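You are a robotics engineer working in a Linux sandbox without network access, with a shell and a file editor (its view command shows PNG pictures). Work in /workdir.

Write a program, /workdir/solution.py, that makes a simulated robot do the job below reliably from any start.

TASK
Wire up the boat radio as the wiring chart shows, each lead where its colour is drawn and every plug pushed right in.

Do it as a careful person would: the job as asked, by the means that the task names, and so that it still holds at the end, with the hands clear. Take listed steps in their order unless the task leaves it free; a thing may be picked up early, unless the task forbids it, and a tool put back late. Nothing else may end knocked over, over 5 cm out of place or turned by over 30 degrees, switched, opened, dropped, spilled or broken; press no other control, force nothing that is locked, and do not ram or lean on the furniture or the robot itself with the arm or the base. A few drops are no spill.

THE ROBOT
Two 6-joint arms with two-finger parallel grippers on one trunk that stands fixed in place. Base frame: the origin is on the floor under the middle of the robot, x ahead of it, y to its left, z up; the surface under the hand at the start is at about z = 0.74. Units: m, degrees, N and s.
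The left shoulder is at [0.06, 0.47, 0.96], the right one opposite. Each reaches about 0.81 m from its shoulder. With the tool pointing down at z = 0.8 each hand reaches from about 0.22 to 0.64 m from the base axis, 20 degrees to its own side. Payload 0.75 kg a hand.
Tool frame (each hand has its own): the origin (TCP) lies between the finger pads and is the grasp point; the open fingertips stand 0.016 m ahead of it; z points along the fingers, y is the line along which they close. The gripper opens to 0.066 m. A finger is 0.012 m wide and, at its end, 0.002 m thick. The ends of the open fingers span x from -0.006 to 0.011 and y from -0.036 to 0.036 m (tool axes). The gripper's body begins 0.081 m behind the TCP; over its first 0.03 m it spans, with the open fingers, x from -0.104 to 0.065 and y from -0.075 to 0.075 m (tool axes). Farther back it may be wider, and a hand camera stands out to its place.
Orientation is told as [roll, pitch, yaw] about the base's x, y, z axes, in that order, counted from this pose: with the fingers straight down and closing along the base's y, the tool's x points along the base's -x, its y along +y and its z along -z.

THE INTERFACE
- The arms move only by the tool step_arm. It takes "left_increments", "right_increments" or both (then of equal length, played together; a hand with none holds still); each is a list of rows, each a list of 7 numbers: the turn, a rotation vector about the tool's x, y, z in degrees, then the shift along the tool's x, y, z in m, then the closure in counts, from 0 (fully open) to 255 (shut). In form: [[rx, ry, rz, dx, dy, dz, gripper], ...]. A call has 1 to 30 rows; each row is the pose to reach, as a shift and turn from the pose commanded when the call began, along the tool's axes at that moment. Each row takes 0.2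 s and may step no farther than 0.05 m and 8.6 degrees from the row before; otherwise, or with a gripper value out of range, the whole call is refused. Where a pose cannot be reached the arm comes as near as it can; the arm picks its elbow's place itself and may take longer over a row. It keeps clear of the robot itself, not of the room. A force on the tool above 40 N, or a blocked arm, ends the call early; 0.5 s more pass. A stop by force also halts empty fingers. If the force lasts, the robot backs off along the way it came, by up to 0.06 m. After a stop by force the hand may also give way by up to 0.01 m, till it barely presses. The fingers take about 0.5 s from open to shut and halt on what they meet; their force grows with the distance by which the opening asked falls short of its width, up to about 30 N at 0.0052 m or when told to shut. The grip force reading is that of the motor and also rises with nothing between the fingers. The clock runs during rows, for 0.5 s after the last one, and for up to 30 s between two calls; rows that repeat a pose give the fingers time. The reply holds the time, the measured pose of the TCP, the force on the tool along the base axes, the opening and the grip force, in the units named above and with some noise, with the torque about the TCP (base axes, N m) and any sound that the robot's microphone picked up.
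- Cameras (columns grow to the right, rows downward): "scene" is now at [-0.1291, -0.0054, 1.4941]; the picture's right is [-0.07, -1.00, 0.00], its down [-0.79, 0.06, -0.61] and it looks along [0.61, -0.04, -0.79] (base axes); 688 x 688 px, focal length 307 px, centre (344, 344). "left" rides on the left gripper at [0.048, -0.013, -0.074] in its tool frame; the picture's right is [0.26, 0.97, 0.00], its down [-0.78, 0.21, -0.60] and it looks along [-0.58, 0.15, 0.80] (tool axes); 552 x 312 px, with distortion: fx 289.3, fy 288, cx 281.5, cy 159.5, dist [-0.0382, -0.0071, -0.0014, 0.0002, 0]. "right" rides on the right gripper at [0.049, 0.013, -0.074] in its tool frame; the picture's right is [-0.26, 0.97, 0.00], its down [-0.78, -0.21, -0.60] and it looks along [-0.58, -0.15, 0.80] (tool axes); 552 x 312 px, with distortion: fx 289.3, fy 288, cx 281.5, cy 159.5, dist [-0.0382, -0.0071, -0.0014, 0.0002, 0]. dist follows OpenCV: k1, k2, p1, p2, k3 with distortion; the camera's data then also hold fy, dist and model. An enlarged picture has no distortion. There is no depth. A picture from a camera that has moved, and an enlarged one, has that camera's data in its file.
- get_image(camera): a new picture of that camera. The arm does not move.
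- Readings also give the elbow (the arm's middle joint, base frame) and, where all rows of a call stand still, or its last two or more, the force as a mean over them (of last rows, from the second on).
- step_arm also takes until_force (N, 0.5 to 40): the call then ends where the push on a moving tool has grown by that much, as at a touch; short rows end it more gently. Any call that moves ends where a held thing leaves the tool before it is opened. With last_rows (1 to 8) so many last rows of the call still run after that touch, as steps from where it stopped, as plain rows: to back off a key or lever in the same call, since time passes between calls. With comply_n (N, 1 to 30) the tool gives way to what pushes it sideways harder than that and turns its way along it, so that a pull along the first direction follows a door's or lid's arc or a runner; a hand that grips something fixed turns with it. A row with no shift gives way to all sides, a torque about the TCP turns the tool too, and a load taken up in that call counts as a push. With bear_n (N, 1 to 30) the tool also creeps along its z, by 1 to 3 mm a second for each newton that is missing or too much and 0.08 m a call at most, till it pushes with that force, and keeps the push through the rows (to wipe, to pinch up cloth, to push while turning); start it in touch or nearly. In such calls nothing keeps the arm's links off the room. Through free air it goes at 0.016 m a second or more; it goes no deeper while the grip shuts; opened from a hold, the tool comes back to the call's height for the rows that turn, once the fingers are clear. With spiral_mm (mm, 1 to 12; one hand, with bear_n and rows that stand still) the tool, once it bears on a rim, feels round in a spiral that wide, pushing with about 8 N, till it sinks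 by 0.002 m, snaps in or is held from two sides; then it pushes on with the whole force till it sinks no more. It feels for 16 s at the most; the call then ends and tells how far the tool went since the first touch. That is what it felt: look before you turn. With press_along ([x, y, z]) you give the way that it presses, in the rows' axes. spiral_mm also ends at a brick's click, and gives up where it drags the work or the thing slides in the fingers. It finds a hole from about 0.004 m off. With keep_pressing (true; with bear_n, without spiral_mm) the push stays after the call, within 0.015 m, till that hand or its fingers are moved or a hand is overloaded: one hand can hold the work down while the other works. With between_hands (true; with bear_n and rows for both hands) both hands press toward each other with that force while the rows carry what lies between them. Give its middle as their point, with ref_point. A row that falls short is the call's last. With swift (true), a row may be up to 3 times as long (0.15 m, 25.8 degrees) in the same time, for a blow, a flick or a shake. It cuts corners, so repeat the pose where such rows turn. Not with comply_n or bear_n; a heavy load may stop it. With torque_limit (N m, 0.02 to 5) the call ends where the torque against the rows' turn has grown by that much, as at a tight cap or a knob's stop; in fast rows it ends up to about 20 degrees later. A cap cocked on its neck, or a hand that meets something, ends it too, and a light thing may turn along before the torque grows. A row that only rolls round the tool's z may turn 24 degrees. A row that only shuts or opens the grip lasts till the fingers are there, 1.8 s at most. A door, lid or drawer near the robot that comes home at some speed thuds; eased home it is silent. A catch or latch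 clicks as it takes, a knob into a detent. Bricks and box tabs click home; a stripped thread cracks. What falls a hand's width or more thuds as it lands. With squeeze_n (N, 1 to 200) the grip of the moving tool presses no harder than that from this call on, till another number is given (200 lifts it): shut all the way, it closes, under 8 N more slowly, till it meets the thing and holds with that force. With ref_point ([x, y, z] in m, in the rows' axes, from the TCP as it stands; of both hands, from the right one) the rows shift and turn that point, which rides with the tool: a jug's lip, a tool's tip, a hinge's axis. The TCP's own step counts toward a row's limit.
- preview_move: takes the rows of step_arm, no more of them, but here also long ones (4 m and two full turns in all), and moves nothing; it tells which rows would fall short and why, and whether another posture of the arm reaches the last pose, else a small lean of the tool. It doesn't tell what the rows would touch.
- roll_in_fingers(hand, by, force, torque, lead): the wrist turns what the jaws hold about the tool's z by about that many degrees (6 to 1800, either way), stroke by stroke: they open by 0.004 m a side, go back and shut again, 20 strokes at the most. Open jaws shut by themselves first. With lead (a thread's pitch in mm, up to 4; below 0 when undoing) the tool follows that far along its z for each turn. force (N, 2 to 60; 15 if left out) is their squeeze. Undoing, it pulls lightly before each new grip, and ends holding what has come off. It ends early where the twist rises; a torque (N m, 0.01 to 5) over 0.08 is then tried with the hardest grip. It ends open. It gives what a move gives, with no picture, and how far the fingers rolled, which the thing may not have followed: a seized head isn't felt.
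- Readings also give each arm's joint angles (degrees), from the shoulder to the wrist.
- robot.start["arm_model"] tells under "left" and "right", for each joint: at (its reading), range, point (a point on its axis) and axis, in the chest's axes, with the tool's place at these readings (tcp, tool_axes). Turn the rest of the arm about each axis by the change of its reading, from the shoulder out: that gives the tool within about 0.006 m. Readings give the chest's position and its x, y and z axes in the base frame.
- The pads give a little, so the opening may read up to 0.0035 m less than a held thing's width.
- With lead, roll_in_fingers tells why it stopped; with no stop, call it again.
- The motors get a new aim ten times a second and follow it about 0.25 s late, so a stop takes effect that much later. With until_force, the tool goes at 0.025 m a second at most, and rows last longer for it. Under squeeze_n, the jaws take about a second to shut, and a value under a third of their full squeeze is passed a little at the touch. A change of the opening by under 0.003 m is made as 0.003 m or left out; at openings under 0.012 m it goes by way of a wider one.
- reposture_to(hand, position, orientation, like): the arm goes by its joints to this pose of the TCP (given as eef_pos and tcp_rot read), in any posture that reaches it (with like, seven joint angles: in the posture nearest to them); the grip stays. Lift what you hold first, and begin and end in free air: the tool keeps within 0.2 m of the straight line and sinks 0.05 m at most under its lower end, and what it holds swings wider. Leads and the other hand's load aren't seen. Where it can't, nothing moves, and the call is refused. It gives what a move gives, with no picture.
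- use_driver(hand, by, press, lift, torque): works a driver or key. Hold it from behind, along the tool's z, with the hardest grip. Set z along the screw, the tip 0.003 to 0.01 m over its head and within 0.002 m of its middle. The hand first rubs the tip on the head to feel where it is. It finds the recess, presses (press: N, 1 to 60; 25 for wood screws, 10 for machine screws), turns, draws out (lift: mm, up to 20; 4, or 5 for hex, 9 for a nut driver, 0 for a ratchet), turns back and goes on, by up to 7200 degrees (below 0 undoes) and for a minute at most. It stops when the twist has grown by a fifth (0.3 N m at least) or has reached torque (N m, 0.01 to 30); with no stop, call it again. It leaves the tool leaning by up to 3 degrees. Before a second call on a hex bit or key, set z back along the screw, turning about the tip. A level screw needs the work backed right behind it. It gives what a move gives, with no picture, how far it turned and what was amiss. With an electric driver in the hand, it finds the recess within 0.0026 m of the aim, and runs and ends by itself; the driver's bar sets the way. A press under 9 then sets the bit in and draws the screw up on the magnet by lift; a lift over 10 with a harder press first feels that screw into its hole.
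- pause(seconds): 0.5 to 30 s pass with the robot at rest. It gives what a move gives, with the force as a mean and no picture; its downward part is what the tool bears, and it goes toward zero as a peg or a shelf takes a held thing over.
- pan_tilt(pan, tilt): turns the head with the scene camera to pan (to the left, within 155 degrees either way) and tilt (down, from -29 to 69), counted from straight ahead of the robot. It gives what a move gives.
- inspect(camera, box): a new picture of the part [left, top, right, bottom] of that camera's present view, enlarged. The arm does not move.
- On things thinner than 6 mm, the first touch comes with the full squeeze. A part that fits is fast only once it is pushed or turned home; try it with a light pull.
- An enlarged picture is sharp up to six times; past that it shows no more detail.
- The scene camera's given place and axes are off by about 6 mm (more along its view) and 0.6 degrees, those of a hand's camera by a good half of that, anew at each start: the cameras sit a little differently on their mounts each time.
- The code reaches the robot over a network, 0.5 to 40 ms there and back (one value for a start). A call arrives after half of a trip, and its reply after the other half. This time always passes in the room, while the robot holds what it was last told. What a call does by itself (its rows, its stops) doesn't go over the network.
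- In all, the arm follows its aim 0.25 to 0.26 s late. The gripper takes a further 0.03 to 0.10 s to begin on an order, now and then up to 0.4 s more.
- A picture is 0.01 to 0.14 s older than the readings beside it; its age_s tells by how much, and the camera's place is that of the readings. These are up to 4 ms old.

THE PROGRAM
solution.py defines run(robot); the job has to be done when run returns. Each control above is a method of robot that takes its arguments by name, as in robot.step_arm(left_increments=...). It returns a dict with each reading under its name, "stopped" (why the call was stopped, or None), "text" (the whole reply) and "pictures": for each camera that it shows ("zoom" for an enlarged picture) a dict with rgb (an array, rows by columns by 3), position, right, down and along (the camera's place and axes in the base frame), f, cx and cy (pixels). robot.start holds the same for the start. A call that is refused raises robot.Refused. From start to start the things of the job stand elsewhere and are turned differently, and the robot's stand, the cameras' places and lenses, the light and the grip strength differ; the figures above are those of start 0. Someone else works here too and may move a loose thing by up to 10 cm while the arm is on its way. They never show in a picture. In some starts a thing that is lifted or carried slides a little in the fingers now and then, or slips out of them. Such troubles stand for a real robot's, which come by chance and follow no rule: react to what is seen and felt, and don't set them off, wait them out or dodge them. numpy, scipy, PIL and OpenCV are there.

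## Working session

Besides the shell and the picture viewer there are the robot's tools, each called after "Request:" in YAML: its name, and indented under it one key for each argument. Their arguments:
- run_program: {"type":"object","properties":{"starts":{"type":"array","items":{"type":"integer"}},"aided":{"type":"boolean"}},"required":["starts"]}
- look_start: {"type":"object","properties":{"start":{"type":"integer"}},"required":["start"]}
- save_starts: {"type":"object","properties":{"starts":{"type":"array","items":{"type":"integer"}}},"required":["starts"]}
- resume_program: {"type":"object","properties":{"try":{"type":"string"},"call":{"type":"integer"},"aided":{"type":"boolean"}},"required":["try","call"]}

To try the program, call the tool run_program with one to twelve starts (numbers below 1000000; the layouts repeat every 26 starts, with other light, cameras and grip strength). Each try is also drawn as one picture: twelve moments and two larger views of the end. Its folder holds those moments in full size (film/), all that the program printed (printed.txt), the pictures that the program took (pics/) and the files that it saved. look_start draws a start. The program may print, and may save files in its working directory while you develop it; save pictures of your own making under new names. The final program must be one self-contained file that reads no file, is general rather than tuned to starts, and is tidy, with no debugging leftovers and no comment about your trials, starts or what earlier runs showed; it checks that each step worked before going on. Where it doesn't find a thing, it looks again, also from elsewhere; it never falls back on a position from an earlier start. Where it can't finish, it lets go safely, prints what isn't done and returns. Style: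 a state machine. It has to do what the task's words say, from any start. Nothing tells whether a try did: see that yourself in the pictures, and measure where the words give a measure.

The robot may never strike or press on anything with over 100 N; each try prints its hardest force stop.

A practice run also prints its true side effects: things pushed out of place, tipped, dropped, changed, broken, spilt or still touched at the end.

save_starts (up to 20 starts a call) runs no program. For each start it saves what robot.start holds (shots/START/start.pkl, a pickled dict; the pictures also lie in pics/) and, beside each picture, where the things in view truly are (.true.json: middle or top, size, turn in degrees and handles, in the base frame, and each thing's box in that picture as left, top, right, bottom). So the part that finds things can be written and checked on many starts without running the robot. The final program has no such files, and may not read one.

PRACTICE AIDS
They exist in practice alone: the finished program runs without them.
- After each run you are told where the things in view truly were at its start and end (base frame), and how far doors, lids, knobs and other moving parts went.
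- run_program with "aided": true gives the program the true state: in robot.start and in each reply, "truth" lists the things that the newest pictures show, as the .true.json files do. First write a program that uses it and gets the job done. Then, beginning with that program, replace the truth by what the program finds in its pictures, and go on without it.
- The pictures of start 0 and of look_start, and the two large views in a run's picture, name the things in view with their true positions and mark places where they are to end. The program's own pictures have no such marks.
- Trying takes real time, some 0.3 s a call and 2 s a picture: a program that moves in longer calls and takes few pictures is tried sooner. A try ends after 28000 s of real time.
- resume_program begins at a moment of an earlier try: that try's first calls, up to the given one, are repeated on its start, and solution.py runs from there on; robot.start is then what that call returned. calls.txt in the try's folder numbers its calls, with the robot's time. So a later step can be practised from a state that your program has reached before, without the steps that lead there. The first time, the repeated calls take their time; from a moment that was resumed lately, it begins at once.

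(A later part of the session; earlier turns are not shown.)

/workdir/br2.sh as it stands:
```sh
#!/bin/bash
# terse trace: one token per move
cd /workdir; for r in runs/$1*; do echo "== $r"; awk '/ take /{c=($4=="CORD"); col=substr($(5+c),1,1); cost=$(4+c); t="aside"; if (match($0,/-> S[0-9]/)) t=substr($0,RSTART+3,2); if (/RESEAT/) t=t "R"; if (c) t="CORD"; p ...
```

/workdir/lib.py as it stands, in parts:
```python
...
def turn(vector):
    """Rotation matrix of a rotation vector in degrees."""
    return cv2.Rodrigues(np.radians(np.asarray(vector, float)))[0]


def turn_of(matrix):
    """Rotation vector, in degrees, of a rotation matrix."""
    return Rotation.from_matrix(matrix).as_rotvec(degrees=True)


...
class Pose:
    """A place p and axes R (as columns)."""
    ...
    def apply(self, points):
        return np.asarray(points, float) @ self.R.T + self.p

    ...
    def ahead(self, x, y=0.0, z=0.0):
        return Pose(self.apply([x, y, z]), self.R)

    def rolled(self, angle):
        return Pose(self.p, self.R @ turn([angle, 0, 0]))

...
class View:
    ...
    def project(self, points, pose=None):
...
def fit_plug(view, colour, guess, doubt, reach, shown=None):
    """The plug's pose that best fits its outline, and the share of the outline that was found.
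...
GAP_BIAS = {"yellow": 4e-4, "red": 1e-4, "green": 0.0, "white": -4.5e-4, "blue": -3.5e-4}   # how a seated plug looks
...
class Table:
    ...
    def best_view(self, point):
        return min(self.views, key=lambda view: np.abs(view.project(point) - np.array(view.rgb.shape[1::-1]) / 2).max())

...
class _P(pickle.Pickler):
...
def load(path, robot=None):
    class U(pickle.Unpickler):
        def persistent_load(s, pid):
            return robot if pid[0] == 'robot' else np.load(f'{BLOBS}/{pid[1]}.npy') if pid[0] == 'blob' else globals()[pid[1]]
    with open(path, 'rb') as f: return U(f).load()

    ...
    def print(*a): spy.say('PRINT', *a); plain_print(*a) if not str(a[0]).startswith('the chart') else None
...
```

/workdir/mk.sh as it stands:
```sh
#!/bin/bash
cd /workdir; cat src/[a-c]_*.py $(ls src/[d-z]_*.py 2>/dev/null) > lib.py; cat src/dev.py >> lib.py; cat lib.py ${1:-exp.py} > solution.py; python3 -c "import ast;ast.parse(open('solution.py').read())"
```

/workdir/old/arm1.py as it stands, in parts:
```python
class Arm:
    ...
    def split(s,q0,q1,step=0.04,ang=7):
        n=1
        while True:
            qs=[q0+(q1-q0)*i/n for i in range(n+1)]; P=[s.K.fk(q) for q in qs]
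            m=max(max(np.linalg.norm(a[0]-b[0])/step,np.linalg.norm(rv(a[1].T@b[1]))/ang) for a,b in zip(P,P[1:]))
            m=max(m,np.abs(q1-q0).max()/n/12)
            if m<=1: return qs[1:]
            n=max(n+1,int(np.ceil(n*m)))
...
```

```bash
cd /workdir && ./br2.sh 038 && python3 t34.py 038 && grep -h "  true" runs/038*/trace.txt | grep -o -E " [a-z][1-9][^ ]*" | sort | uniq -c
```

```text
== runs/038_start11012
 44:wCORD(13.4) 62:waside(9.2) 86:bS6 130:bS9 168:raside 192:raside 214:gaside 237:yS0 277:yS1 312:gaside 336:gS7 376:gS4 429:rS2 !!take: the red plug sits badly in the fingers 444:wS5 503:wS8 541:rS2 586:rS3 620:yS1R !!done: all ten plugs are right in
 gaps 0:-0.5 1:0.5 2:-0.2 3:0.2 4:0.4 5:0.0 6:0.0 7:0.0 8:-0.5 9:-0.2 loose cpu 1.0
== runs/038_start139
 44 55.0 SLOW choose 7.8 44:waside 67 101.0 SLOW choose 7.1 67:waside 89:bS6 134:bS9 169:gaside 192:gaside 216:yS1 259:yS0 296:rS2 339:rS3 377:gS4 422:gS7 458:wS5 513:wS8 !!done: all ten plugs are right in
 gaps 0:-0.7 1:-0.6 2:-0.2 3:-0.1 4:0.2 5:0.1 6:-0.0 7:-0.1 8:-0.0 9:0.0 loose cpu 1.0
== runs/038_start2767
 44:waside 69:rS3 115:rS2 150:gaside 173 267.3 SLOW choose 6.1 173:gaside(7.7) 196:yS1 235:yS0 272:waside 295:baside 317:bS6 359:bS9 396:wS5 441:wS8 476:gaside(7.3) 499:gS7 543:gS4 584:yS0R 608:yS1R 636:gS4R 662:bS6R !!done: all ten plugs are right in
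 gaps 0:0.8 1:0.8 2:0.0 3:0.1 4:0.2 5:0.2 6:0.3 7:0.3 8:0.0 9:-0.0 loose cpu 1.1
== runs/038_start7012
 44 55.6 SLOW choose 6.1 44:gaside 67 100.0 SLOW choose 6.3 67:baside 90:raside 115:yaside 137:wS5 180:wS8 217:yaside 241:rS3 284:rS2 324:gaside(7.0) 346:gaside(7.9) 371:gS4 430:gS7 465:bS6 510:bS9 548:yS1 593:yS0 629:yS1R !!done: all ten plugs are right in
 gaps 0:-0.6 1:0.2 2:-0.3 3:0.1 4:0.1 5:0.2 6:0.0 7:-0.3 8:0.1 9:0.1 loose cpu 1.1
46
[((3, 2), 14), ((2, 2), 13), ((3, 3), 6), ((6, 2, 2, 2), 3), ((5, 2, 2, 2), 1), ((2, 3), 1), ((4, 3), 1), ((4, 2), 1)]
first shove adv pct [0.2 0.5 0.7 0.9 1.  1.1 1.5 1.5]
038_start11012 395 4 right   12:5.5(-5) 14:6.3(-8) 14:7.5(-7) 14:8.9(-7) 14:9.5(-8) 14:9.6(-8) | 12:9.2(-7) 14:9.3(-9) | 12:9.3(-5) 14:9.4(-7) | 12:9.2(-6) 15:9.4(-8) gap 0.4
038_start11012 466 5 right   12:4.8(-5) 16:6.0(-10) 16:7.4(-11) 16:8.4(-12) 16:9.3(-11) 16:9.8(-11) | 12:9.2(-9) 16:9.5(-13) | 12:9.4(-7) 16:9.7(-10) | 12:9.4(-5) 16:9.6(-10) gap 0.0
038_start7012 395 4 right   12:5.9(-6) 15:6.6(-9) 15:7.7(-9) 15:8.8(-9) 15:9.8(-11) 15:10.0(-11) | 12:9.8(-6) 15:9.9(-5) | 12:9.8(-1) 15:10.1(-7) | 12:9.4(-5) 15:9.5(-8) gap 0.3
```

```bash
cd /workdir && ./mk.sh && tail -1 solution.py && mkdir -p old/v7 && cp src/*.py old/v7/
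```

```text
def run(robot): dev_run(robot)
```

Request:
run_program:
  starts: [30005,30033,30060,30088,30115,30142,30170,30198,30225,30254,30281,30308]

```text
start 30005: the program ran to its end; ended at 818 s after 519 calls; force stops 0; side effects: none; picture: runs/039_start30005/film.png
truly, at the start (base frame, m): yellow radio lead middle [0.3, -0.035, 0.744]; yellow radio plug middle [0.418, -0.021, 0.748], turned -107.0 degrees; yellow radio plug middle [0.391, -0.113, 0.748], turned -106.0 degrees; red radio lead middle [0.284, 0.052, 0.743]; red radio plug middle [0.402, 0.032, 0.748], turned -123.0 degrees; red radio plug middle [0.35, -0.048, 0.748], turned -123.0 degrees; green radio lead middle [0.352, 0.154, 0.743]; green radio plug middle [0.435, 0.241, 0.748], turned -67.0 degrees; green radio plug middle [0.472, 0.152, 0.748], turned -67.0 degrees; white radio lead middle [0.247, -0.364, 0.743]; white radio plug middle [0.356, -0.314, 0.748], turned -89.0 degrees; white radio plug middle [0.358, -0.41, 0.748], turned -89.0 degrees; blue radio lead middle [0.331, -0.152, 0.743]; blue radio plug middle [0.453, -0.164, 0.748], turned -121.0 degrees; blue radio plug middle [0.403, -0.246, 0.748], turned -121.0 degrees
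truly, at the end (base frame, m): yellow radio lead middle [0.398, 0.246, 0.771]; yellow radio plug middle [0.505, 0.19, 0.78], turned -90.0 degrees; yellow radio plug middle [0.505, 0.295, 0.78], turned 90.0 degrees; red radio lead middle [0.397, 0.072, 0.76]; red radio plug middle [0.505, 0.12, 0.78], turned -90.0 degrees; red radio plug middle [0.505, 0.028, 0.78], turned -90.0 degrees; green radio lead middle [0.406, -0.124, 0.759]; green radio plug middle [0.505, -0.024, 0.78], turned -90.0 degrees; green radio plug middle [0.505, -0.225, 0.78], turned -90.0 degrees; white radio lead middle [0.414, -0.201, 0.766]; white radio plug middle [0.505, -0.076, 0.78], turned -90.0 degrees; white radio plug middle [0.505, -0.325, 0.78], turned -90.0 degrees; blue radio lead middle [0.43, -0.276, 0.768]; blue radio plug middle [0.505, -0.42, 0.78], turned 90.0 degrees; blue radio plug middle [0.505, -0.128, 0.78], turned -90.0 degrees
done: all ten plugs are right in

start 30033: the program ran to its end; ended at 1141 s after 691 calls; force stops 0; side effects: none; picture: runs/039_start30033/film.png
truly, at the start (base frame, m): yellow radio lead middle [0.353, -0.145, 0.743]; yellow radio plug middle [0.47, -0.118, 0.748], turned -100.0 degrees; yellow radio plug middle [0.452, -0.213, 0.748], turned -101.0 degrees; red radio lead middle [0.285, 0.147, 0.743]; red radio plug middle [0.397, 0.189, 0.748], turned -92.0 degrees; red radio plug middle [0.392, 0.093, 0.748], turned -93.0 degrees; green radio lead middle [0.273, 0.188, 0.744]; green radio plug middle [0.382, 0.236, 0.748], turned -89.0 degrees; green radio plug middle [0.384, 0.14, 0.748], turned -91.0 degrees; white radio lead middle [0.346, -0.371, 0.743]; white radio plug middle [0.465, -0.385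, 0.748], turned -120.0 degrees; white radio plug middle [0.417, -0.468, 0.748], turned -120.0 degrees; blue radio lead middle [0.286, -0.209, 0.744]; blue radio plug middle [0.394, -0.157, 0.748], turned -87.0 degrees; blue radio plug middle [0.396, -0.254, 0.748], turned -87.0 degrees; wiring chart middle [0.759, 0.036, 0.948], turned -88.0 degrees
truly, at the end (base frame, m): yellow radio lead middle [0.403, 0.251, 0.776]; yellow radio plug middle [0.505, 0.19, 0.78], turned -90.0 degrees; yellow radio plug middle [0.505, 0.295, 0.78], turned -80.0 degrees; red radio lead middle [0.398, 0.08, 0.766]; red radio plug middle [0.505, 0.028, 0.78], turned 90.0 degrees; red radio plug middle [0.505, 0.12, 0.78], turned 90.0 degrees; green radio lead middle [0.407, -0.129, 0.764]; green radio plug middle [0.505, -0.024, 0.78], turned 90.0 degrees; green radio plug middle [0.505, -0.225, 0.78], turned -90.0 degrees; white radio lead middle [0.415, -0.205, 0.775]; white radio plug middle [0.505, -0.076, 0.78], turned 90.0 degrees; white radio plug middle [0.505, -0.325, 0.78], turned -90.0 degrees; blue radio lead middle [0.429, -0.274, 0.764]; blue radio plug middle [0.505, -0.128, 0.78], turned -90.0 degrees; blue radio plug middle [0.505, -0.42, 0.78], turned -90.0 degrees
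done: all ten plugs are right in

start 30060: the program ran to its end; ended at 1038 s after 636 calls; force stops 0; side effects: none; picture: runs/039_start30060/film.png
truly, at the start (base frame, m): yellow radio lead middle [0.337, -0.058, 0.743]; yellow radio plug middle [0.453, -0.025, 0.748], turned -98.0 degrees; yellow radio plug middle [0.44, -0.12, 0.748], turned -98.0 degrees; red radio lead middle [0.248, 0.068, 0.743]; red radio plug middle [0.34, 0.145, 0.748], turned -73.0 degrees; red radio plug middle [0.367, 0.053, 0.748], turned -73.0 degrees; green radio lead middle [0.35, 0.287, 0.743]; green radio plug middle [0.468, 0.307, 0.748], turned -104.0 degrees; green radio plug middle [0.445, 0.213, 0.748], turned -104.0 degrees; white radio lead middle [0.297, -0.395, 0.743]; white radio plug middle [0.387, -0.316, 0.748], turned -72.0 degrees; white radio plug middle [0.416, -0.408, 0.748], turned -72.0 degrees; blue radio lead middle [0.339, -0.248, 0.743]; blue radio plug middle [0.423, -0.163, 0.748], turned -69.0 degrees; blue radio plug middle [0.458, -0.253, 0.748], turned -69.0 degrees
truly, at the end (base frame, m): yellow radio lead middle [0.398, 0.247, 0.771]; yellow radio plug middle [0.505, 0.19, 0.78], turned -90.0 degrees; yellow radio plug middle [0.505, 0.295, 0.78], turned 90.0 degrees; red radio lead middle [0.397, 0.073, 0.76]; red radio plug middle [0.505, 0.12, 0.78], turned -90.0 degrees; red radio plug middle [0.505, 0.028, 0.78], turned -90.0 degrees; green radio lead middle [0.406, -0.123, 0.762]; green radio plug middle [0.505, -0.225, 0.78], turned 90.0 degrees; green radio plug middle [0.505, -0.024, 0.78], turned 90.0 degrees; white radio lead middle [0.415, -0.201, 0.764]; white radio plug middle [0.505,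 -0.325, 0.78], turned 90.0 degrees; white radio plug middle [0.505, -0.076, 0.78], turned 90.0 degrees; blue radio lead middle [0.43, -0.274, 0.762]; blue radio plug middle [0.505, -0.128, 0.78], turned -90.0 degrees; blue radio plug middle [0.505, -0.42, 0.78], turned -90.0 degrees
take: the red plug sits badly in the fingers
done: all ten plugs are right in

start 30088: the program ran to its end; ended at 1099 s after 689 calls; force stops 0; side effects: none; picture: runs/039_start30088/film.png
truly, at the start (base frame, m): yellow radio lead middle [0.344, -0.065, 0.743]; yellow radio plug middle [0.458, -0.027, 0.748], turned -96.0 degrees; yellow radio plug middle [0.449, -0.123, 0.748], turned -96.0 degrees; red radio lead middle [0.329, 0.071, 0.743]; red radio plug middle [0.443, 0.106, 0.748], turned -96.0 degrees; red radio plug middle [0.432, 0.011, 0.748], turned -96.0 degrees; green radio lead middle [0.363, 0.238, 0.743]; green radio plug middle [0.48, 0.263, 0.748], turned -102.0 degrees; green radio plug middle [0.46, 0.169, 0.748], turned -102.0 degrees; white radio lead middle [0.27, -0.274, 0.743]; white radio plug middle [0.373, -0.213, 0.748], turned -83.0 degrees; white radio plug middle [0.385, -0.308, 0.748], turned -83.0 degrees; blue radio lead middle [0.244, -0.161, 0.743]; blue radio plug middle [0.31, -0.062, 0.748], turned -57.0 degrees; blue radio plug middle [0.362, -0.142, 0.748], turned -57.0 degrees
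truly, at the end (base frame, m): yellow radio lead middle [0.398, 0.245, 0.771]; yellow radio plug middle [0.505, 0.19, 0.78], turned -90.0 degrees; yellow radio plug middle [0.505, 0.295, 0.78], turned 90.0 degrees; red radio lead middle [0.398, 0.076, 0.771]; red radio plug middle [0.505, 0.028, 0.78], turned -90.0 degrees; red radio plug middle [0.505, 0.12, 0.78], turned 90.0 degrees; green radio lead middle [0.406, -0.13, 0.766]; green radio plug middle [0.505, -0.024, 0.78], turned 90.0 degrees; green radio plug middle [0.505, -0.225, 0.78], turned -90.0 degrees; white radio lead middle [0.414, -0.2, 0.766]; white radio plug middle [0.505, -0.325, 0.78], turned 90.0 degrees; white radio plug middle [0.505, -0.076, 0.78], turned 90.0 degrees; blue radio lead middle [0.429, -0.274, 0.767]; blue radio plug middle [0.505, -0.128, 0.78], turned -87.0 degrees; blue radio plug middle [0.505, -0.42, 0.78], turned -90.0 degrees
done: all ten plugs are right in

start 30115: the program ran to its end; ended at 1146 s after 724 calls; force stops 0; side effects: none; picture: runs/039_start30115/film.png
truly, at the start (base frame, m): yellow radio lead middle [0.356, -0.044, 0.743]; yellow radio plug middle [0.463, 0.012, 0.748], turned -87.0 degrees; yellow radio plug middle [0.468, -0.083, 0.748], turned -87.0 degrees; red radio lead middle [0.302, 0.049, 0.744]; red radio plug middle [0.423, 0.058, 0.748], turned -109.0 degrees; red radio plug middle [0.388, -0.032, 0.748], turned -109.0 degrees; green radio lead middle [0.36, 0.235, 0.743]; green radio plug middle [0.443, 0.321, 0.748], turned -68.0 degrees; green radio plug middle [0.48, 0.232, 0.748], turned -68.0 degrees; white radio lead middle [0.315, -0.412, 0.743]; white radio plug middle [0.38, -0.311,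 0.748], turned -56.0 degrees; white radio plug middle [0.433, -0.391, 0.748], turned -56.0 degrees; blue radio lead middle [0.343, -0.262, 0.743]; blue radio plug middle [0.427, -0.18, 0.748], turned -67.0 degrees; blue radio plug middle [0.464, -0.268, 0.748], turned -67.0 degrees
truly, at the end (base frame, m): yellow radio lead middle [0.402, 0.248, 0.776]; yellow radio plug middle [0.505, 0.19, 0.78], turned -90.0 degrees; yellow radio plug middle [0.505, 0.295, 0.78], turned 68.0 degrees; red radio lead middle [0.397, 0.072, 0.76]; red radio plug middle [0.505, 0.12, 0.78], turned -90.0 degrees; red radio plug middle [0.505, 0.028, 0.78], turned -90.0 degrees; green radio lead middle [0.406, -0.125, 0.762]; green radio plug middle [0.505, -0.225, 0.78], turned 90.0 degrees; green radio plug middle [0.505, -0.024, 0.78], turned 90.0 degrees; white radio lead middle [0.414, -0.2, 0.764]; white radio plug middle [0.505, -0.076, 0.78], turned -90.0 degrees; white radio plug middle [0.505, -0.325, 0.78], turned -90.0 degrees; blue radio lead middle [0.429, -0.274, 0.763]; blue radio plug middle [0.505, -0.128, 0.78], turned -90.0 degrees; blue radio plug middle [0.505, -0.42, 0.78], turned -90.0 degrees
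enter: the pin does not find socket 5
done: all ten plugs are right in

start 30142: the program ran to its end; ended at 998 s after 630 calls; force stops 0; side effects: none; picture: runs/039_start30142/film.png
truly, at the start (base frame, m): yellow radio lead middle [0.305, -0.087, 0.743]; yellow radio plug middle [0.387, 0.001, 0.748], turned -67.0 degrees; yellow radio plug middle [0.425, -0.087, 0.748], turned -66.0 degrees; red radio lead middle [0.347, 0.069, 0.743]; red radio plug middle [0.456, 0.119, 0.748], turned -89.0 degrees; red radio plug middle [0.458, 0.023, 0.748], turned -89.0 degrees; green radio lead middle [0.298, 0.351, 0.743]; green radio plug middle [0.414, 0.321, 0.748], turned -128.0 degrees; green radio plug middle [0.355, 0.245, 0.748], turned -128.0 degrees; white radio lead middle [0.355, -0.368, 0.743]; white radio plug middle [0.45, -0.295, 0.748], turned -76.0 degrees; white radio plug middle [0.474, -0.388, 0.748], turned -76.0 degrees; blue radio lead middle [0.257, -0.251, 0.743]; blue radio plug middle [0.324, -0.152, 0.748], turned -58.0 degrees; blue radio plug middle [0.375, -0.233, 0.748], turned -58.0 degrees
truly, at the end (base frame, m): yellow radio lead middle [0.402, 0.248, 0.776]; yellow radio plug middle [0.505, 0.19, 0.78], turned -90.0 degrees; yellow radio plug middle [0.505, 0.295, 0.78], turned -56.0 degrees; red radio lead middle [0.402, 0.076, 0.776]; red radio plug middle [0.505, 0.028, 0.78], turned -90.0 degrees; red radio plug middle [0.505, 0.12, 0.78], turned 69.0 degrees; green radio lead middle [0.406, -0.118, 0.769]; green radio plug middle [0.505, -0.225, 0.78], turned -90.0 degrees; green radio plug middle [0.505, -0.024, 0.78], turned 90.0 degrees; white radio lead middle [0.417, -0.202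, 0.769]; white radio plug middle [0.505, -0.076, 0.78], turned 90.0 degrees; white radio plug middle [0.505, -0.325, 0.78], turned -89.0 degrees; blue radio lead middle [0.43, -0.276, 0.781]; blue radio plug middle [0.505, -0.42, 0.78], turned 90.0 degrees; blue radio plug middle [0.505, -0.128, 0.78], turned -90.0 degrees
take: the green plug sits badly in the fingers
done: all ten plugs are right in

start 30170: the program ran to its end; ended at 1090 s after 671 calls; force stops 0; side effects: none; picture: runs/039_start30170/film.png
truly, at the start (base frame, m): yellow radio lead middle [0.313, -0.06, 0.743]; yellow radio plug middle [0.416, 0.001, 0.748], turned -83.0 degrees; yellow radio plug middle [0.427, -0.094, 0.748], turned -83.0 degrees; red radio lead middle [0.34, 0.141, 0.743]; red radio plug middle [0.458, 0.147, 0.748], turned -108.0 degrees; red radio plug middle [0.428, 0.058, 0.748], turned -111.0 degrees; green radio lead middle [0.355, 0.251, 0.744]; green radio plug middle [0.428, 0.343, 0.748], turned -59.0 degrees; green radio plug middle [0.476, 0.261, 0.748], turned -65.0 degrees; white radio lead middle [0.319, -0.396, 0.743]; white radio plug middle [0.422, -0.335, 0.748], turned -83.0 degrees; white radio plug middle [0.434, -0.43, 0.748], turned -83.0 degrees; blue radio lead middle [0.353, -0.274, 0.743]; blue radio plug middle [0.423, -0.177, 0.748], turned -59.0 degrees; blue radio plug middle [0.472, -0.26, 0.748], turned -59.0 degrees
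truly, at the end (base frame, m): yellow radio lead middle [0.398, 0.245, 0.771]; yellow radio plug middle [0.505, 0.19, 0.78], turned -90.0 degrees; yellow radio plug middle [0.505, 0.295, 0.78], turned 90.0 degrees; red radio lead middle [0.398, 0.076, 0.771]; red radio plug middle [0.505, 0.028, 0.78], turned -90.0 degrees; red radio plug middle [0.505, 0.12, 0.78], turned 90.0 degrees; green radio lead middle [0.405, -0.122, 0.762]; green radio plug middle [0.505, -0.225, 0.78], turned -76.0 degrees; green radio plug middle [0.505, -0.024, 0.78], turned 90.0 degrees; white radio lead middle [0.415, -0.206, 0.771]; white radio plug middle [0.505, -0.325, 0.78], turned 90.0 degrees; white radio plug middle [0.505, -0.076, 0.78], turned -90.0 degrees; blue radio lead middle [0.427, -0.274, 0.772]; blue radio plug middle [0.505, -0.128, 0.78], turned -90.0 degrees; blue radio plug middle [0.505, -0.42, 0.78], turned -90.0 degrees
done: all ten plugs are right in

start 30198: the program ran to its end; ended at 931 s after 586 calls; force stops 1, the hardest at 52 N; side effects: none; picture: runs/039_start30198/film.png
truly, at the start (base frame, m): yellow radio lead middle [0.306, 0.0, 0.744]; yellow radio plug middle [0.423, 0.021, 0.748], turned -104.0 degrees; yellow radio plug middle [0.404, -0.07, 0.748], turned -102.0 degrees; red radio lead middle [0.295, 0.046, 0.744]; red radio plug middle [0.356, 0.15, 0.748], turned -51.0 degrees; red radio plug middle [0.408, 0.077, 0.748], turned -53.0 degrees; green radio lead middle [0.288, 0.312, 0.743]; green radio plug middle [0.403, 0.347, 0.748], turned -97.0 degrees; green radio plug middle [0.391, 0.251, 0.748], turned -97.0 degrees; white radio lead middle [0.292, -0.275, 0.744]; white radio plug middle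 [0.393, -0.211, 0.748], turned -83.0 degrees; white radio plug middle [0.408, -0.306, 0.748], turned -81.0 degrees; blue radio lead middle [0.344, -0.186, 0.743]; blue radio plug middle [0.448, -0.126, 0.748], turned -83.0 degrees; blue radio plug middle [0.459, -0.221, 0.748], turned -84.0 degrees
truly, at the end (base frame, m): yellow radio lead middle [0.411, 0.253, 0.778]; yellow radio plug middle [0.505, 0.19, 0.78], turned -83.0 degrees; yellow radio plug middle [0.505, 0.295, 0.78], turned 90.0 degrees; red radio lead middle [0.397, 0.074, 0.762]; red radio plug middle [0.505, 0.028, 0.78], turned 90.0 degrees; red radio plug middle [0.505, 0.12, 0.78], turned 90.0 degrees; green radio lead middle [0.406, -0.125, 0.761]; green radio plug middle [0.505, -0.024, 0.78], turned -90.0 degrees; green radio plug middle [0.505, -0.225, 0.78], turned -90.0 degrees; white radio lead middle [0.416, -0.196, 0.764]; white radio plug middle [0.505, -0.325, 0.78], turned -90.0 degrees; white radio plug middle [0.505, -0.076, 0.78], turned 90.0 degrees; blue radio lead middle [0.429, -0.274, 0.763]; blue radio plug middle [0.505, -0.128, 0.78], turned -90.0 degrees; blue radio plug middle [0.505, -0.42, 0.78], turned -90.0 degrees
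done: all ten plugs are right in

start 30225: the program ran to its end; ended at 1129 s after 720 calls; force stops 0; side effects: none; picture: runs/039_start30225/film.png
truly, at the start (base frame, m): yellow radio lead middle [0.321, -0.044, 0.744]; yellow radio plug middle [0.422, 0.021, 0.748], turned -81.0 degrees; yellow radio plug middle [0.437, -0.074, 0.748], turned -81.0 degrees; red radio lead middle [0.361, 0.111, 0.743]; red radio plug middle [0.467, 0.167, 0.748], turned -86.0 degrees; red radio plug middle [0.474, 0.071, 0.748], turned -86.0 degrees; green radio lead middle [0.297, 0.249, 0.743]; green radio plug middle [0.365, 0.348, 0.748], turned -58.0 degrees; green radio plug middle [0.416, 0.266, 0.748], turned -58.0 degrees; white radio lead middle [0.282, -0.4, 0.743]; white radio plug middle [0.352, -0.302, 0.748], turned -59.0 degrees; white radio plug middle [0.401, -0.384, 0.748], turned -59.0 degrees; blue radio lead middle [0.343, -0.121, 0.744]; blue radio plug middle [0.462, -0.128, 0.748], turned -117.0 degrees; blue radio plug middle [0.419, -0.213, 0.748], turned -117.0 degrees
truly, at the end (base frame, m): yellow radio lead middle [0.397, 0.243, 0.767]; yellow radio plug middle [0.505, 0.19, 0.78], turned 118.0 degrees; yellow radio plug middle [0.505, 0.295, 0.78], turned 90.0 degrees; red radio lead middle [0.398, 0.073, 0.772]; red radio plug middle [0.505, 0.028, 0.78], turned 90.0 degrees; red radio plug middle [0.505, 0.12, 0.78], turned -90.0 degrees; green radio lead middle [0.406, -0.129, 0.767]; green radio plug middle [0.505, -0.024, 0.78], turned 90.0 degrees; green radio plug middle [0.505, -0.225, 0.78], turned -90.0 degrees; white radio lead middle [0.415, -0.206, 0.782]; white radio plug middle [0.505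, -0.325, 0.78], turned 90.0 degrees; white radio plug middle [0.505, -0.076, 0.78], turned -90.0 degrees; blue radio lead middle [0.429, -0.276, 0.775]; blue radio plug middle [0.505, -0.42, 0.78], turned 90.0 degrees; blue radio plug middle [0.505, -0.128, 0.78], turned -90.0 degrees
take: the red plug sits badly in the fingers
done: all ten plugs are right in

start 30254: the program ran to its end; ended at 938 s after 596 calls; force stops 0; side effects: none; picture: runs/039_start30254/film.png
truly, at the start (base frame, m): yellow radio lead middle [0.321, -0.013, 0.743]; yellow radio plug middle [0.441, -0.021, 0.748], turned -118.0 degrees; yellow radio plug middle [0.397, -0.106, 0.748], turned -117.0 degrees; red radio lead middle [0.3, 0.134, 0.743]; red radio plug middle [0.418, 0.155, 0.748], turned -103.0 degrees; red radio plug middle [0.396, 0.062, 0.748], turned -103.0 degrees; green radio lead middle [0.378, 0.388, 0.743]; green radio plug middle [0.495, 0.358, 0.748], turned -128.0 degrees; green radio plug middle [0.435, 0.283, 0.748], turned -128.0 degrees; white radio lead middle [0.273, -0.428, 0.743]; white radio plug middle [0.343, -0.331, 0.748], turned -60.0 degrees; white radio plug middle [0.392, -0.414, 0.748], turned -60.0 degrees; blue radio lead middle [0.291, -0.223, 0.743]; blue radio plug middle [0.4, -0.174, 0.748], turned -89.0 degrees; blue radio plug middle [0.401, -0.27, 0.748], turned -89.0 degrees
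truly, at the end (base frame, m): yellow radio lead middle [0.398, 0.246, 0.771]; yellow radio plug middle [0.505, 0.19, 0.78], turned -90.0 degrees; yellow radio plug middle [0.505, 0.295, 0.78], turned 90.0 degrees; red radio lead middle [0.397, 0.073, 0.76]; red radio plug middle [0.505, 0.12, 0.78], turned -90.0 degrees; red radio plug middle [0.505, 0.028, 0.78], turned -90.0 degrees; green radio lead middle [0.406, -0.124, 0.759]; green radio plug middle [0.505, -0.024, 0.78], turned -90.0 degrees; green radio plug middle [0.505, -0.225, 0.78], turned -90.0 degrees; white radio lead middle [0.414, -0.2, 0.763]; white radio plug middle [0.505, -0.076, 0.78], turned -90.0 degrees; white radio plug middle [0.505, -0.325, 0.78], turned -90.0 degrees; blue radio lead middle [0.429, -0.274, 0.763]; blue radio plug middle [0.505, -0.128, 0.78], turned -90.0 degrees; blue radio plug middle [0.505, -0.42, 0.78], turned -90.0 degrees
done: all ten plugs are right in

start 30281: the program ran to its end; ended at 1033 s after 655 calls; force stops 0; side effects: none; picture: runs/039_start30281/film.png
truly, at the start (base frame, m): yellow radio lead middle [0.294, -0.045, 0.744]; yellow radio plug middle [0.41, -0.014, 0.748], turned -98.0 degrees; yellow radio plug middle [0.395, -0.109, 0.748], turned -98.0 degrees; red radio lead middle [0.365, 0.106, 0.743]; red radio plug middle [0.477, 0.148, 0.748], turned -93.0 degrees; red radio plug middle [0.472, 0.053, 0.748], turned -93.0 degrees; green radio lead middle [0.296, 0.239, 0.743]; green radio plug middle [0.401, 0.297, 0.748], turned -85.0 degrees; green radio plug middle [0.41, 0.202, 0.748], turned -85.0 degrees; white radio lead middle [0.277, -0.356, 0.743]; white radio plug middle [0.395, -0.334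, 0.748], turned -103.0 degrees; white radio plug middle [0.373, -0.428, 0.748], turned -103.0 degrees; blue radio lead middle [0.349, -0.091, 0.743]; blue radio plug middle [0.468, -0.078, 0.748], turned -107.0 degrees; blue radio plug middle [0.44, -0.169, 0.748], turned -107.0 degrees
truly, at the end (base frame, m): yellow radio lead middle [0.399, 0.246, 0.773]; yellow radio plug middle [0.505, 0.19, 0.78], turned -90.0 degrees; yellow radio plug middle [0.505, 0.295, 0.78], turned 90.0 degrees; red radio lead middle [0.397, 0.075, 0.771]; red radio plug middle [0.505, 0.028, 0.78], turned -90.0 degrees; red radio plug middle [0.505, 0.12, 0.78], turned 90.0 degrees; green radio lead middle [0.406, -0.125, 0.759]; green radio plug middle [0.505, -0.024, 0.78], turned -90.0 degrees; green radio plug middle [0.505, -0.225, 0.78], turned -90.0 degrees; white radio lead middle [0.415, -0.206, 0.777]; white radio plug middle [0.505, -0.325, 0.78], turned 90.0 degrees; white radio plug middle [0.505, -0.076, 0.78], turned -90.0 degrees; blue radio lead middle [0.429, -0.274, 0.763]; blue radio plug middle [0.505, -0.128, 0.78], turned -90.0 degrees; blue radio plug middle [0.505, -0.42, 0.78], turned -90.0 degrees
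take: the yellow plug is not in the fingers (they are 0.0206 m apart)
take: the yellow plug is not in the fingers (they are 0.0202 m apart)
take: the yellow plug is not in the fingers (they are 0.0206 m apart)
take: the yellow plug is not in the fingers (they are 0.0204 m apart)
take: the yellow plug is not in the fingers (they are 0.0202 m apart)
not done: yellow in socket 1

start 30308: the program ran to its end; ended at 1137 s after 700 calls; force stops 0; side effects: none; picture: runs/039_start30308/film.png
truly, at the start (base frame, m): yellow radio lead middle [0.364, 0.065, 0.745]; yellow radio plug middle [0.462, 0.109, 0.748], turned -95.0 degrees; yellow radio plug middle [0.484, 0.011, 0.748], turned -97.0 degrees; red radio lead middle [0.348, 0.056, 0.745]; red radio plug middle [0.476, 0.061, 0.748], turned -107.0 degrees; red radio plug middle [0.426, -0.023, 0.748], turned -108.0 degrees; green radio lead middle [0.331, 0.161, 0.746]; green radio plug middle [0.409, 0.253, 0.748], turned -63.0 degrees; green radio plug middle [0.449, 0.166, 0.748], turned -66.0 degrees; white radio lead middle [0.305, -0.249, 0.743]; white radio plug middle [0.422, -0.222, 0.748], turned -100.0 degrees; white radio plug middle [0.404, -0.316, 0.748], turned -100.0 degrees; blue radio lead middle [0.268, -0.122, 0.743]; blue radio plug middle [0.363, -0.049, 0.748], turned -76.0 degrees; blue radio plug middle [0.386, -0.142, 0.748], turned -76.0 degrees
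truly, at the end (base frame, m): yellow radio lead middle [0.398, 0.241, 0.77]; yellow radio plug middle [0.505, 0.19, 0.78], turned 90.0 degrees; yellow radio plug middle [0.505, 0.295, 0.78], turned -90.0 degrees; red radio lead middle [0.397, 0.076, 0.766]; red radio plug middle [0.505, 0.028, 0.78], turned 90.0 degrees; red radio plug middle [0.505, 0.12, 0.78], turned 85.0 degrees; green radio lead middle [0.409, -0.119, 0.769]; green radio plug middle [0.505, -0.225, 0.78], turned -90.0 degrees; green radio plug middle [0.505, -0.024, 0.78], turned -81.0 degrees; white radio lead middle [0.416, -0.2, 0.762]; white radio plug middle [0.505, -0.325, 0.78], turned 90.0 degrees; white radio plug middle [0.505, -0.076, 0.78], turned 90.0 degrees; blue radio lead middle [0.427, -0.273, 0.77]; blue radio plug middle [0.505, -0.42, 0.78], turned 90.0 degrees; blue radio plug middle [0.505, -0.128, 0.78], turned 90.0 degrees
line_up: the red plug sits badly in the fingers
done: all ten plugs are right in
```

```bash
cd /workdir && ./br2.sh 039 | grep -v "^==" | sed -E 's/ [0-9]+:[a-z](S[0-9]|aside)(\([0-9.]+\))? / /g; s/ [0-9]+:[a-z](S[0-9]|aside)(\([0-9.]+\))? / /g; s/[0-9]+ [0-9.]+ SLOW choose [0-9.]+//g; s/!!done: all ten plugs are right in//; s/loose cpu.*//' | cut -c1-260; echo; grep -B7 -A3 STOP runs/039_start30198/trace.txt | cut -c1-150
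```

```text
 149:yS1 308:gaside 455:wS8 494:yS1R 
 gaps 0:-0.8 1:0.5 2:-0.3 3:-0.0 4:0.3 5:-0.2 6:0.1 7:-0.6 8:-0.7 9:-0.8 
 113:gaside  202:yS1 365:gS4 488:bS6R 644:yS0R 667:yS1R 
 gaps 0:-0.6 1:0.8 2:0.2 3:-0.0 4:-0.6 5:0.2 6:-0.2 7:0.1 8:-0.1 9:-0.1 
 !!take: the red plug sits badly in the fingers 207:yS0++++++  400:wS8 542:gS4 585:yS0R 612:yS1R 
 gaps 0:0.8 1:0.5 2:-0.3 3:0.1 4:-0.2 5:0.0 6:-0.1 7:-0.3 8:-0.5 9:-0.3 
 91:rS3++ 263:yS0 326:gS4+ 511:wS5 589:yS0R 614:yS1R 639:gS4R 666:wS8R 
 gaps 0:0.8 1:0.3 2:0.1 3:0.1 4:0.7 5:0.3 6:0.4 7:0.3 8:0.7 9:0.1 
 108:bS9+ 243:yS0 350:gS4++++++++++ !!enter: the pin does not find socket 5 568:waside 675:yS0R 699:yS1R 
 gaps 0:0.4 1:0.7 2:-0.4 3:0.0 4:0.1 5:0.1 6:0.1 7:-0.3 8:-0.1 9:0.0 
 131:rS2 280:gS7 !!take: the green plug sits badly in the fingers 400:wS5 541:bS9 574:yS0R 602:yS1R 
 gaps 0:0.9 1:0.9 2:0.3 3:0.0 4:0.2 5:-0.0 6:0.1 7:-0.0 8:0.2 9:-0.6 
  194:yS1 357:baside 448:wS8+ 588:yS0R 616:yS1R 642:gS4R 
 gaps 0:0.8 1:0.6 2:-0.1 3:0.0 4:-0.0 5:0.2 6:0.2 7:-0.4 8:-0.1 9:-0.4 
 150:waside 292:wS5 431:yS1 STOP(the force on the tool passed its limit at 52 N () 508:yS0R 536:yS1R 561:gS4R 
 gaps 0:0.4 1:0.5 2:-0.6 3:-0.1 4:0.1 5:-0.1 6:0.0 7:-0.4 8:-0.2 9:-0.2 
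 115:yaside(8.3) 268:bS9 432:yS0 !!take: the red plug sits badly in the fingers 569:yS1R 593:yS1R 617:yS0R 642:rS2R 667:gS4R 692:bS6R 
 gaps 0:0.9 1:1.2 2:0.5 3:0.3 4:0.5 5:0.2 6:0.6 7:0.4 8:-0.2 9:-0.2 
  256:yS1 416:waside 519:gS4R 545:yS0R 570:yS1R 
 gaps 0:-0.6 1:0.9 2:-0.3 3:-0.1 4:-0.2 5:0.1 6:0.1 7:-0.2 8:-0.1 9:-0.3 
 145:yS1 308:yS0R !!take: the yellow plug is not in the fingers (they are 0.0206 361:yS0R !!take: the yellow plug is not in the fingers (they are 0.0202 378:yS0R !!take: the yellow plug is not in the fingers (they are 0.0206 417:yS0R !!take: the yellow plug is
 gaps 0:1.4 1:0.3 2:-0.5 3:-0.1 4:0.1 5:-0.2 6:0.0 7:-0.1 8:-0.1 9:-0.4 
 117:yaside 206:wS5 248:wS8+ 409:yS1 !!line_up: the red plug sits badly in the fingers 569:gS7 650:yS0R 674:yS1R 
 gaps 0:0.4 1:1.0 2:-0.2 3:-0.4 4:0.3 5:0.2 6:0.1 7:-0.2 8:-0.3 9:-0.2 

 449  723.7   locate 3 shift [-0.3 -0.1  0.4]
 449  723.7 enter 
 453  730.1   shove 0 N at [ 1.5 -0.2  0.3] F [-8.  6.  4.] w 14.8
 454  732.0   shove 10 N at [ 8.3 -0.2  0.5] F [-9.  2. -0.] w 14.8
 454  732.0 push_home 
 455  734.5   shove 16 N at [ 9.6 -0.5  0.2] F [-22.   6.   4.] w 14.8
 456  737.1   shove 22 N at [12.2 -0.6 -0. ] F [-25.   4.   2.] w 14.8
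 457  739.1 STOP stopped in row 8 (left hand): the force on the tool passed its limit at 52 N (the readings are from after the stop); the commanded po
 457  739.1   shove 28 N at [12.8 -0.5 -0.8] F [-4.  4.  6.] w 14.8
 461  745.4   shove 16 N at [10.  -0.2 -0.3] F [-23.   6.   3.] w 14.8
 462  747.9   shove 22 N at [11.8 -0.2 -0.9] F [-23.   3.  -1.] w 14.8
```

```bash
cd /workdir && grep -B34 -A4 "does not find" runs/039_start30115/trace.txt | cut -c1-130; echo; grep -B9 -A2 "sits badly" runs/039_start30308/trace.txt | cut -c1-130
```

```text
 350  563.7 choose 
 350  563.7 take 0.2 green [ 0.411 -0.015] yaw47 right lean25 land0.0 -> S4
 353  570.2   fit share 0.88 moved [ 1.6 -1.3 -0.5] [-0.7  0.8 -0.9] w 29.9
 358  575.5   fit share 0.84 moved [-1.9 -0.1  0.4] [0.2 1.7 0.2] w 14.8
 358  575.5   fit share 0.77 moved [-2.  -0.3  0.4] [ 0.2  1.3 -0.3] w 14.8
 358  575.5   fit share 0.79 moved [-2.5 -0.1  0.9] [ 0.1  2.7 -0.5] w 14.8
 358  575.5 draw_out 
 358  575.5 line_up 
 360  578.4   fit share 0.96 moved [ 0.3 -0.   0.1] [0.4 0.6 0.2] w 14.8
 363  581.4   fit share 0.98 moved [ 0.1 -0.  -0.2] [ 0.2 -0.4  0.1] w 14.8
 363  581.4   locate 2 shift [ 4.6 -0.9 -0.8]
 363  581.4 enter 
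 369  590.5   shove 0 N at [-1.2  1.1 -0.5] F [-11. -12.   3.] w 14.8
 370  592.4   shove 10 N at [ 1.3  1.9 -1.4] F [-6.  7.  3.] w 14.8
 376  601.6   shove 0 N at [-3.2  4.1 -0.1] F [-10. -11.   2.] w 14.8
 377  603.5   shove 10 N at [ 1.   1.5 -4.8] F [-2. 12. -3.] w 14.8
 383  612.4   shove 0 N at [-0.2  1.3  1.3] F [-12. -13.   5.] w 14.8
 384  614.3   shove 10 N at [ 0.8  2.4 -1.3] F [-8.  6.  2.] w 14.8
 388  620.6   shove 0 N at [-1.9  1.7  0.2] F [-10. -12.   2.] w 14.8
 389  622.6   shove 10 N at [ 1.2 -0.9 -4.9] F [-8.  6. -0.] w 14.8
 395  631.5   shove 0 N at [-1.4  3.6 -0.8] F [-10. -11.   2.] w 14.8
 396  633.4   shove 10 N at [ 0.9  4.8 -4. ] F [-1. 12. -4.] w 14.8
 399  638.4   shove 0 N at [-1.6  1.7 -1.9] F [-10. -11.   2.] w 14.8
 400  640.3   shove 10 N at [ 1.2 -1.5 -5.8] F [-3. 11. -4.] w 14.8
 403  645.3   shove 0 N at [-1.6  1.9 -0.7] F [ -9. -10.   2.] w 14.8
 404  647.2   shove 10 N at [-1.6  5.9 -1. ] F [-6.  9. -2.] w 14.8
 409  654.6   shove 0 N at [-1.6  2.9 -1.1] F [-10. -12.   2.] w 14.8
 410  656.5   shove 10 N at [ 1.8 -0.9  0.2] F [-9.  6.  1.] w 14.8
 413  661.5   shove 0 N at [-0.7  2.6  0.4] F [ -8. -10.   2.] w 14.8
 414  663.4   shove 10 N at [1.3 4.5 0.4] F [-4. 10. -2.] w 14.8
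 420  672.4   shove 0 N at [-1.3  1.9 -2.2] F [-10. -11.   2.] w 14.8
 421  674.3   shove 10 N at [ 2.8  1.5 -4.9] F [ 2. 15. -7.] w 15.1
 427  683.2   shove 0 N at [-1.6  2.7 -2.3] F [-10. -11.   2.] w 14.8
 428  685.1   shove 10 N at [-1.7  6.  -3.1] F [-4. 11. -3.] w 14.8
 428  685.1 PRINT enter: the pin does not find socket 5
 428  685.1 recover 
 428  685.1 put_back 
 429  687.1 lay_down 
 433  694.8 let_go 

 444  724.2   gaps 0:0.9 1:0.9 5:0.2 6:0.0 8:-0.2 9:-0.3 loose rrgg cpu 1.0
 444  724.2 choose 
 444  724.2 take 1.0 red [ 0.309 -0.004] yaw-46 left lean25 land0.0 -> S2 tail[ 0.33 -0.1 ]
 447  730.5   fit share 0.94 moved [-1.1  0.5 -0.2] [-0.   1.1 -1.2] w 30.0
 452  735.8   fit share 0.93 moved [ 1.   0.  -0.4] [-0.1  0.9 -0.2] w 15.2
 452  735.8 draw_out 
 452  735.8 hoist 
 457  754.4 line_up 
 459  757.2   fit share 0.93 moved [-1. -0.  0.] [ 0.1 -8.2  0.7] w 14.8
 459  757.2 PRINT line_up: the red plug sits badly in the fingers
 459  757.2 recover 
 459  757.2 put_back 
```

```bash
cd /workdir && cat > t37.py <<'E'
import glob,re,sys,numpy as np
R=[]
for tr in sorted(sum((glob.glob(f'runs/{p}*/trace.txt') for p in ('030','033','034','036','038','039')),[])):
    cur=None
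    for l in open(tr):
        f=l.split()
        if len(f)<3: continue
        if f[2]=='locate':
            cur=[tr.split('/')[1],int(f[0]),int(f[3]),np.array([float(x) for x in re.search(r'\[([^\]]*)\]',l).group(1).split()]),0,None]; R.append(cur)
        elif cur and f[2]=='shove' and f[3]=='0': cur[4]+=1
        elif cur and f[2]=='shove' and f[3]=='10' and cur[5] is None: cur[5]=re.search(r'at (\[[^\]]*\])',l).group(1)
        elif f[2] in('push_home','recover'): cur=None
S=np.array([r[3] for r in R]); print(len(R),'marks',np.bincount([r[2] for r in R]),'abs pct',np.percentile(abs(S),[50,90,99],axis=0).round(1).tolist())
for r in R:
    if r[4]>1 or abs(r[3]).max()>2.2: print(*r)
E
python3 t37.py
cat > t38.py <<'E'
import sys,glob; sys.path.insert(0,'.')
from lib import *
out={k:[] for k in range(10)}
for run in sorted(glob.glob('runs/039*')+glob.glob('runs/038*')):
    ck=sorted(glob.glob(run+'/ck_*.pkl'),key=lambda s:int(s.split('_')[-1][:-4]))[-1]
    job=load(ck); T=job.table; row=[]
    for k in range(10):
        seat=job.planner.seat(k); view=T.best_view(seat.p); col=job.wiring[k]; res=[]
        for roll in (0,30,-30):
            plug,share=fit_plug(view,col,seat.rolled(roll),[0.003,0.0005,0.0004,8,1.5,1.5],0.005)
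            home,o,seen=(view.project(p.apply([[0.015,0,0.008],[-0.015,0,0]])) for p in (seat,seat.ahead(-0.001),Pose(plug.p,plug.R@turn([-turn_of(seat.R.T@plug.R)[0],0,0]))))
            g=((seen-home)*(o-home)).sum(1)/((o-home)**2).sum(1)
            res.append((share-0.02*(roll!=0),max(g),turn_of(seat.R.T@plug.R)[0]))
        b=max(res); out[k].append((b[1],res[0][1],T.gaps[k]*1000+GAP_BIAS[col]*1000))
        if k<2: row.append('%.1f(r%.0f s%.2f|old %.1f)'%(b[1],b[2],b[0],out[k][-1][2]))
    print(run[5:],*row)
for k in out: print(k,np.mean(out[k],0).round(2),np.std(out[k],0).round(2),np.max(out[k],0).round(2))
E
python3 t38.py
```

```text
471 marks [ 25  88 165 109  55  27   1   1] abs pct [[0.4, 0.2, 0.3], [1.6, 0.8, 0.9], [2.8, 1.5, 1.8]]
033_start166 217 2 [ 2.4  0.6 -0.7] 1 [ 7.8 -0.7  1.5]
033_start301 188 3 [ 1.4 -0.1 -0.5] 2 [ 3.1 -0.2  0.3]
033_start58 493 1 [0.2 1.  1.3] 5 [ 1.   4.3 -4.8]
034_start1001 321 2 [ 2.3 -0.1 -0.9] 1 [ 4.2  0.4 -0.3]
034_start10011 394 2 [ 3.2  0.2 -0.9] 1 [ 4.  -0.7 -0.4]
034_start4010 431 5 [-0.5  0.   0.3] 2 [ 1.6  0.7 -4. ]
036_start19 154 2 [ 2.4 -0.5 -0.9] 1 [6.4 0.9 1.6]
036_start19 451 2 [ 3.2  0.6 -1.5] 1 [ 6.2  0.8 -0.4]
036_start19 489 3 [ 2.6  1.6 -1.2] 1 [6.2 0.7 0.5]
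036_start2767 189 3 [ 2.6  0.6 -0.4] 1 [ 4.1 -1.1 -1.3]
039_start30060 222 2 [ 0.1 -0.1  0.6] 7 [ 0.5 -0.6 -3.2]
039_start30088 108 2 [-0.4  0.   0.1] 3 [ 2.5 -2.4 -0.3]
039_start30088 343 2 [ 2.5 -0.9 -0.5] 2 [ 3.2  0.9 -0.6]
039_start30115 122 4 [-0.   1.1  0.8] 2 [-0.3  2.3 -4.2]
039_start30115 363 2 [ 4.6 -0.9 -0.8] 11 [ 1.3  1.9 -1.4]
039_start30170 462 3 [ 2.4 -1.5 -1.8] 2 [-0.3  1.1 -2.9]
039_start30198 270 2 [ 2.8 -0.5 -0.5] 1 [ 7.9 -0.   1.2]
039_start30225 543 2 [ 3.2  0.1 -0.9] 1 [ 4.6  0.7 -1.6]
039_start30254 274 2 [ 2.3  0.1 -0.8] 1 [ 4.9 -0.   0.3]
039_start30308 261 2 [ 2.8 -1.  -1.8] 2 [-0.9  0.7 -2.4]
038_start11012 -0.1(r-0 s0.91|old -0.1) 0.8(r-2 s0.87|old 0.9)
038_start139 -0.3(r-0 s1.00|old -0.3) -0.2(r-3 s0.94|old -0.2)
038_start2767 1.2(r-1 s0.90|old 1.2) 1.2(r-5 s0.88|old 1.2)
038_start7012 -0.2(r0 s0.96|old -0.2) 0.5(r-3 s0.96|old 0.6)
039_start30005 -0.4(r-0 s0.90|old -0.4) 0.8(r-3 s0.85|old 0.9)
039_start30033 -0.2(r-1 s0.99|old -0.2) 0.7(r-7 s0.89|old 1.2)
039_start30060 1.1(r-2 s0.90|old 1.2) 0.8(r-3 s0.94|old 0.9)
039_start30088 1.1(r-1 s0.96|old 1.2) 0.5(r-7 s0.96|old 0.7)
039_start30115 0.8(r1 s0.85|old 0.8) 1.0(r-3 s0.96|old 1.1)
039_start30142 1.2(r-2 s0.93|old 1.3) 0.9(r-7 s0.91|old 1.3)
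039_start30170 1.2(r-1 s0.91|old 1.2) 0.8(r-5 s0.88|old 1.0)
039_start30198 0.5(r-4 s0.87|old 0.8) 0.9(r-1 s0.91|old 0.9)
039_start30225 1.2(r-2 s0.82|old 1.3) 1.3(r-7 s0.94|old 1.6)
039_start30254 -0.2(r0 s0.96|old -0.2) 0.6(r-6 s0.91|old 1.3)
039_start30281 1.1(r-14 s0.91|old 1.8) 0.7(r-1 s0.91|old 0.7)
039_start30308 0.9(r1 s0.87|old 0.8) 0.0(r-2 s0.94|old 1.4)
0 [0.57 0.57 0.64] [0.64 0.64 0.71] [1.25 1.25 1.79]
1 [0.71 0.86 0.98] [0.37 0.37 0.39] [1.29 1.31 1.57]
2 [-0.06 -0.06 -0.05] [0.22 0.21 0.28] [0.44 0.44 0.57]
3 [0.11 0.12 0.11] [0.15 0.15 0.15] [0.42 0.42 0.42]
4 [0.13 0.13 0.13] [0.29 0.29 0.3 ] [0.62 0.65 0.65]
5 [-0.36 -0.36 -0.36] [0.13 0.13 0.13] [-0.13 -0.13 -0.13]
6 [-0.11 -0.11 -0.24] [0.17 0.17 0.18] [0.3  0.3  0.29]
7 [ 0.01  0.01 -0.11] [0.28 0.28 0.27] [0.65 0.65 0.39]
8 [-0.71 -0.58 -0.57] [0.57 0.27 0.31] [0.04 0.04 0.26]
9 [-0.13 -0.2  -0.57] [0.12 0.12 0.23] [ 0.05 -0.03 -0.26]
```

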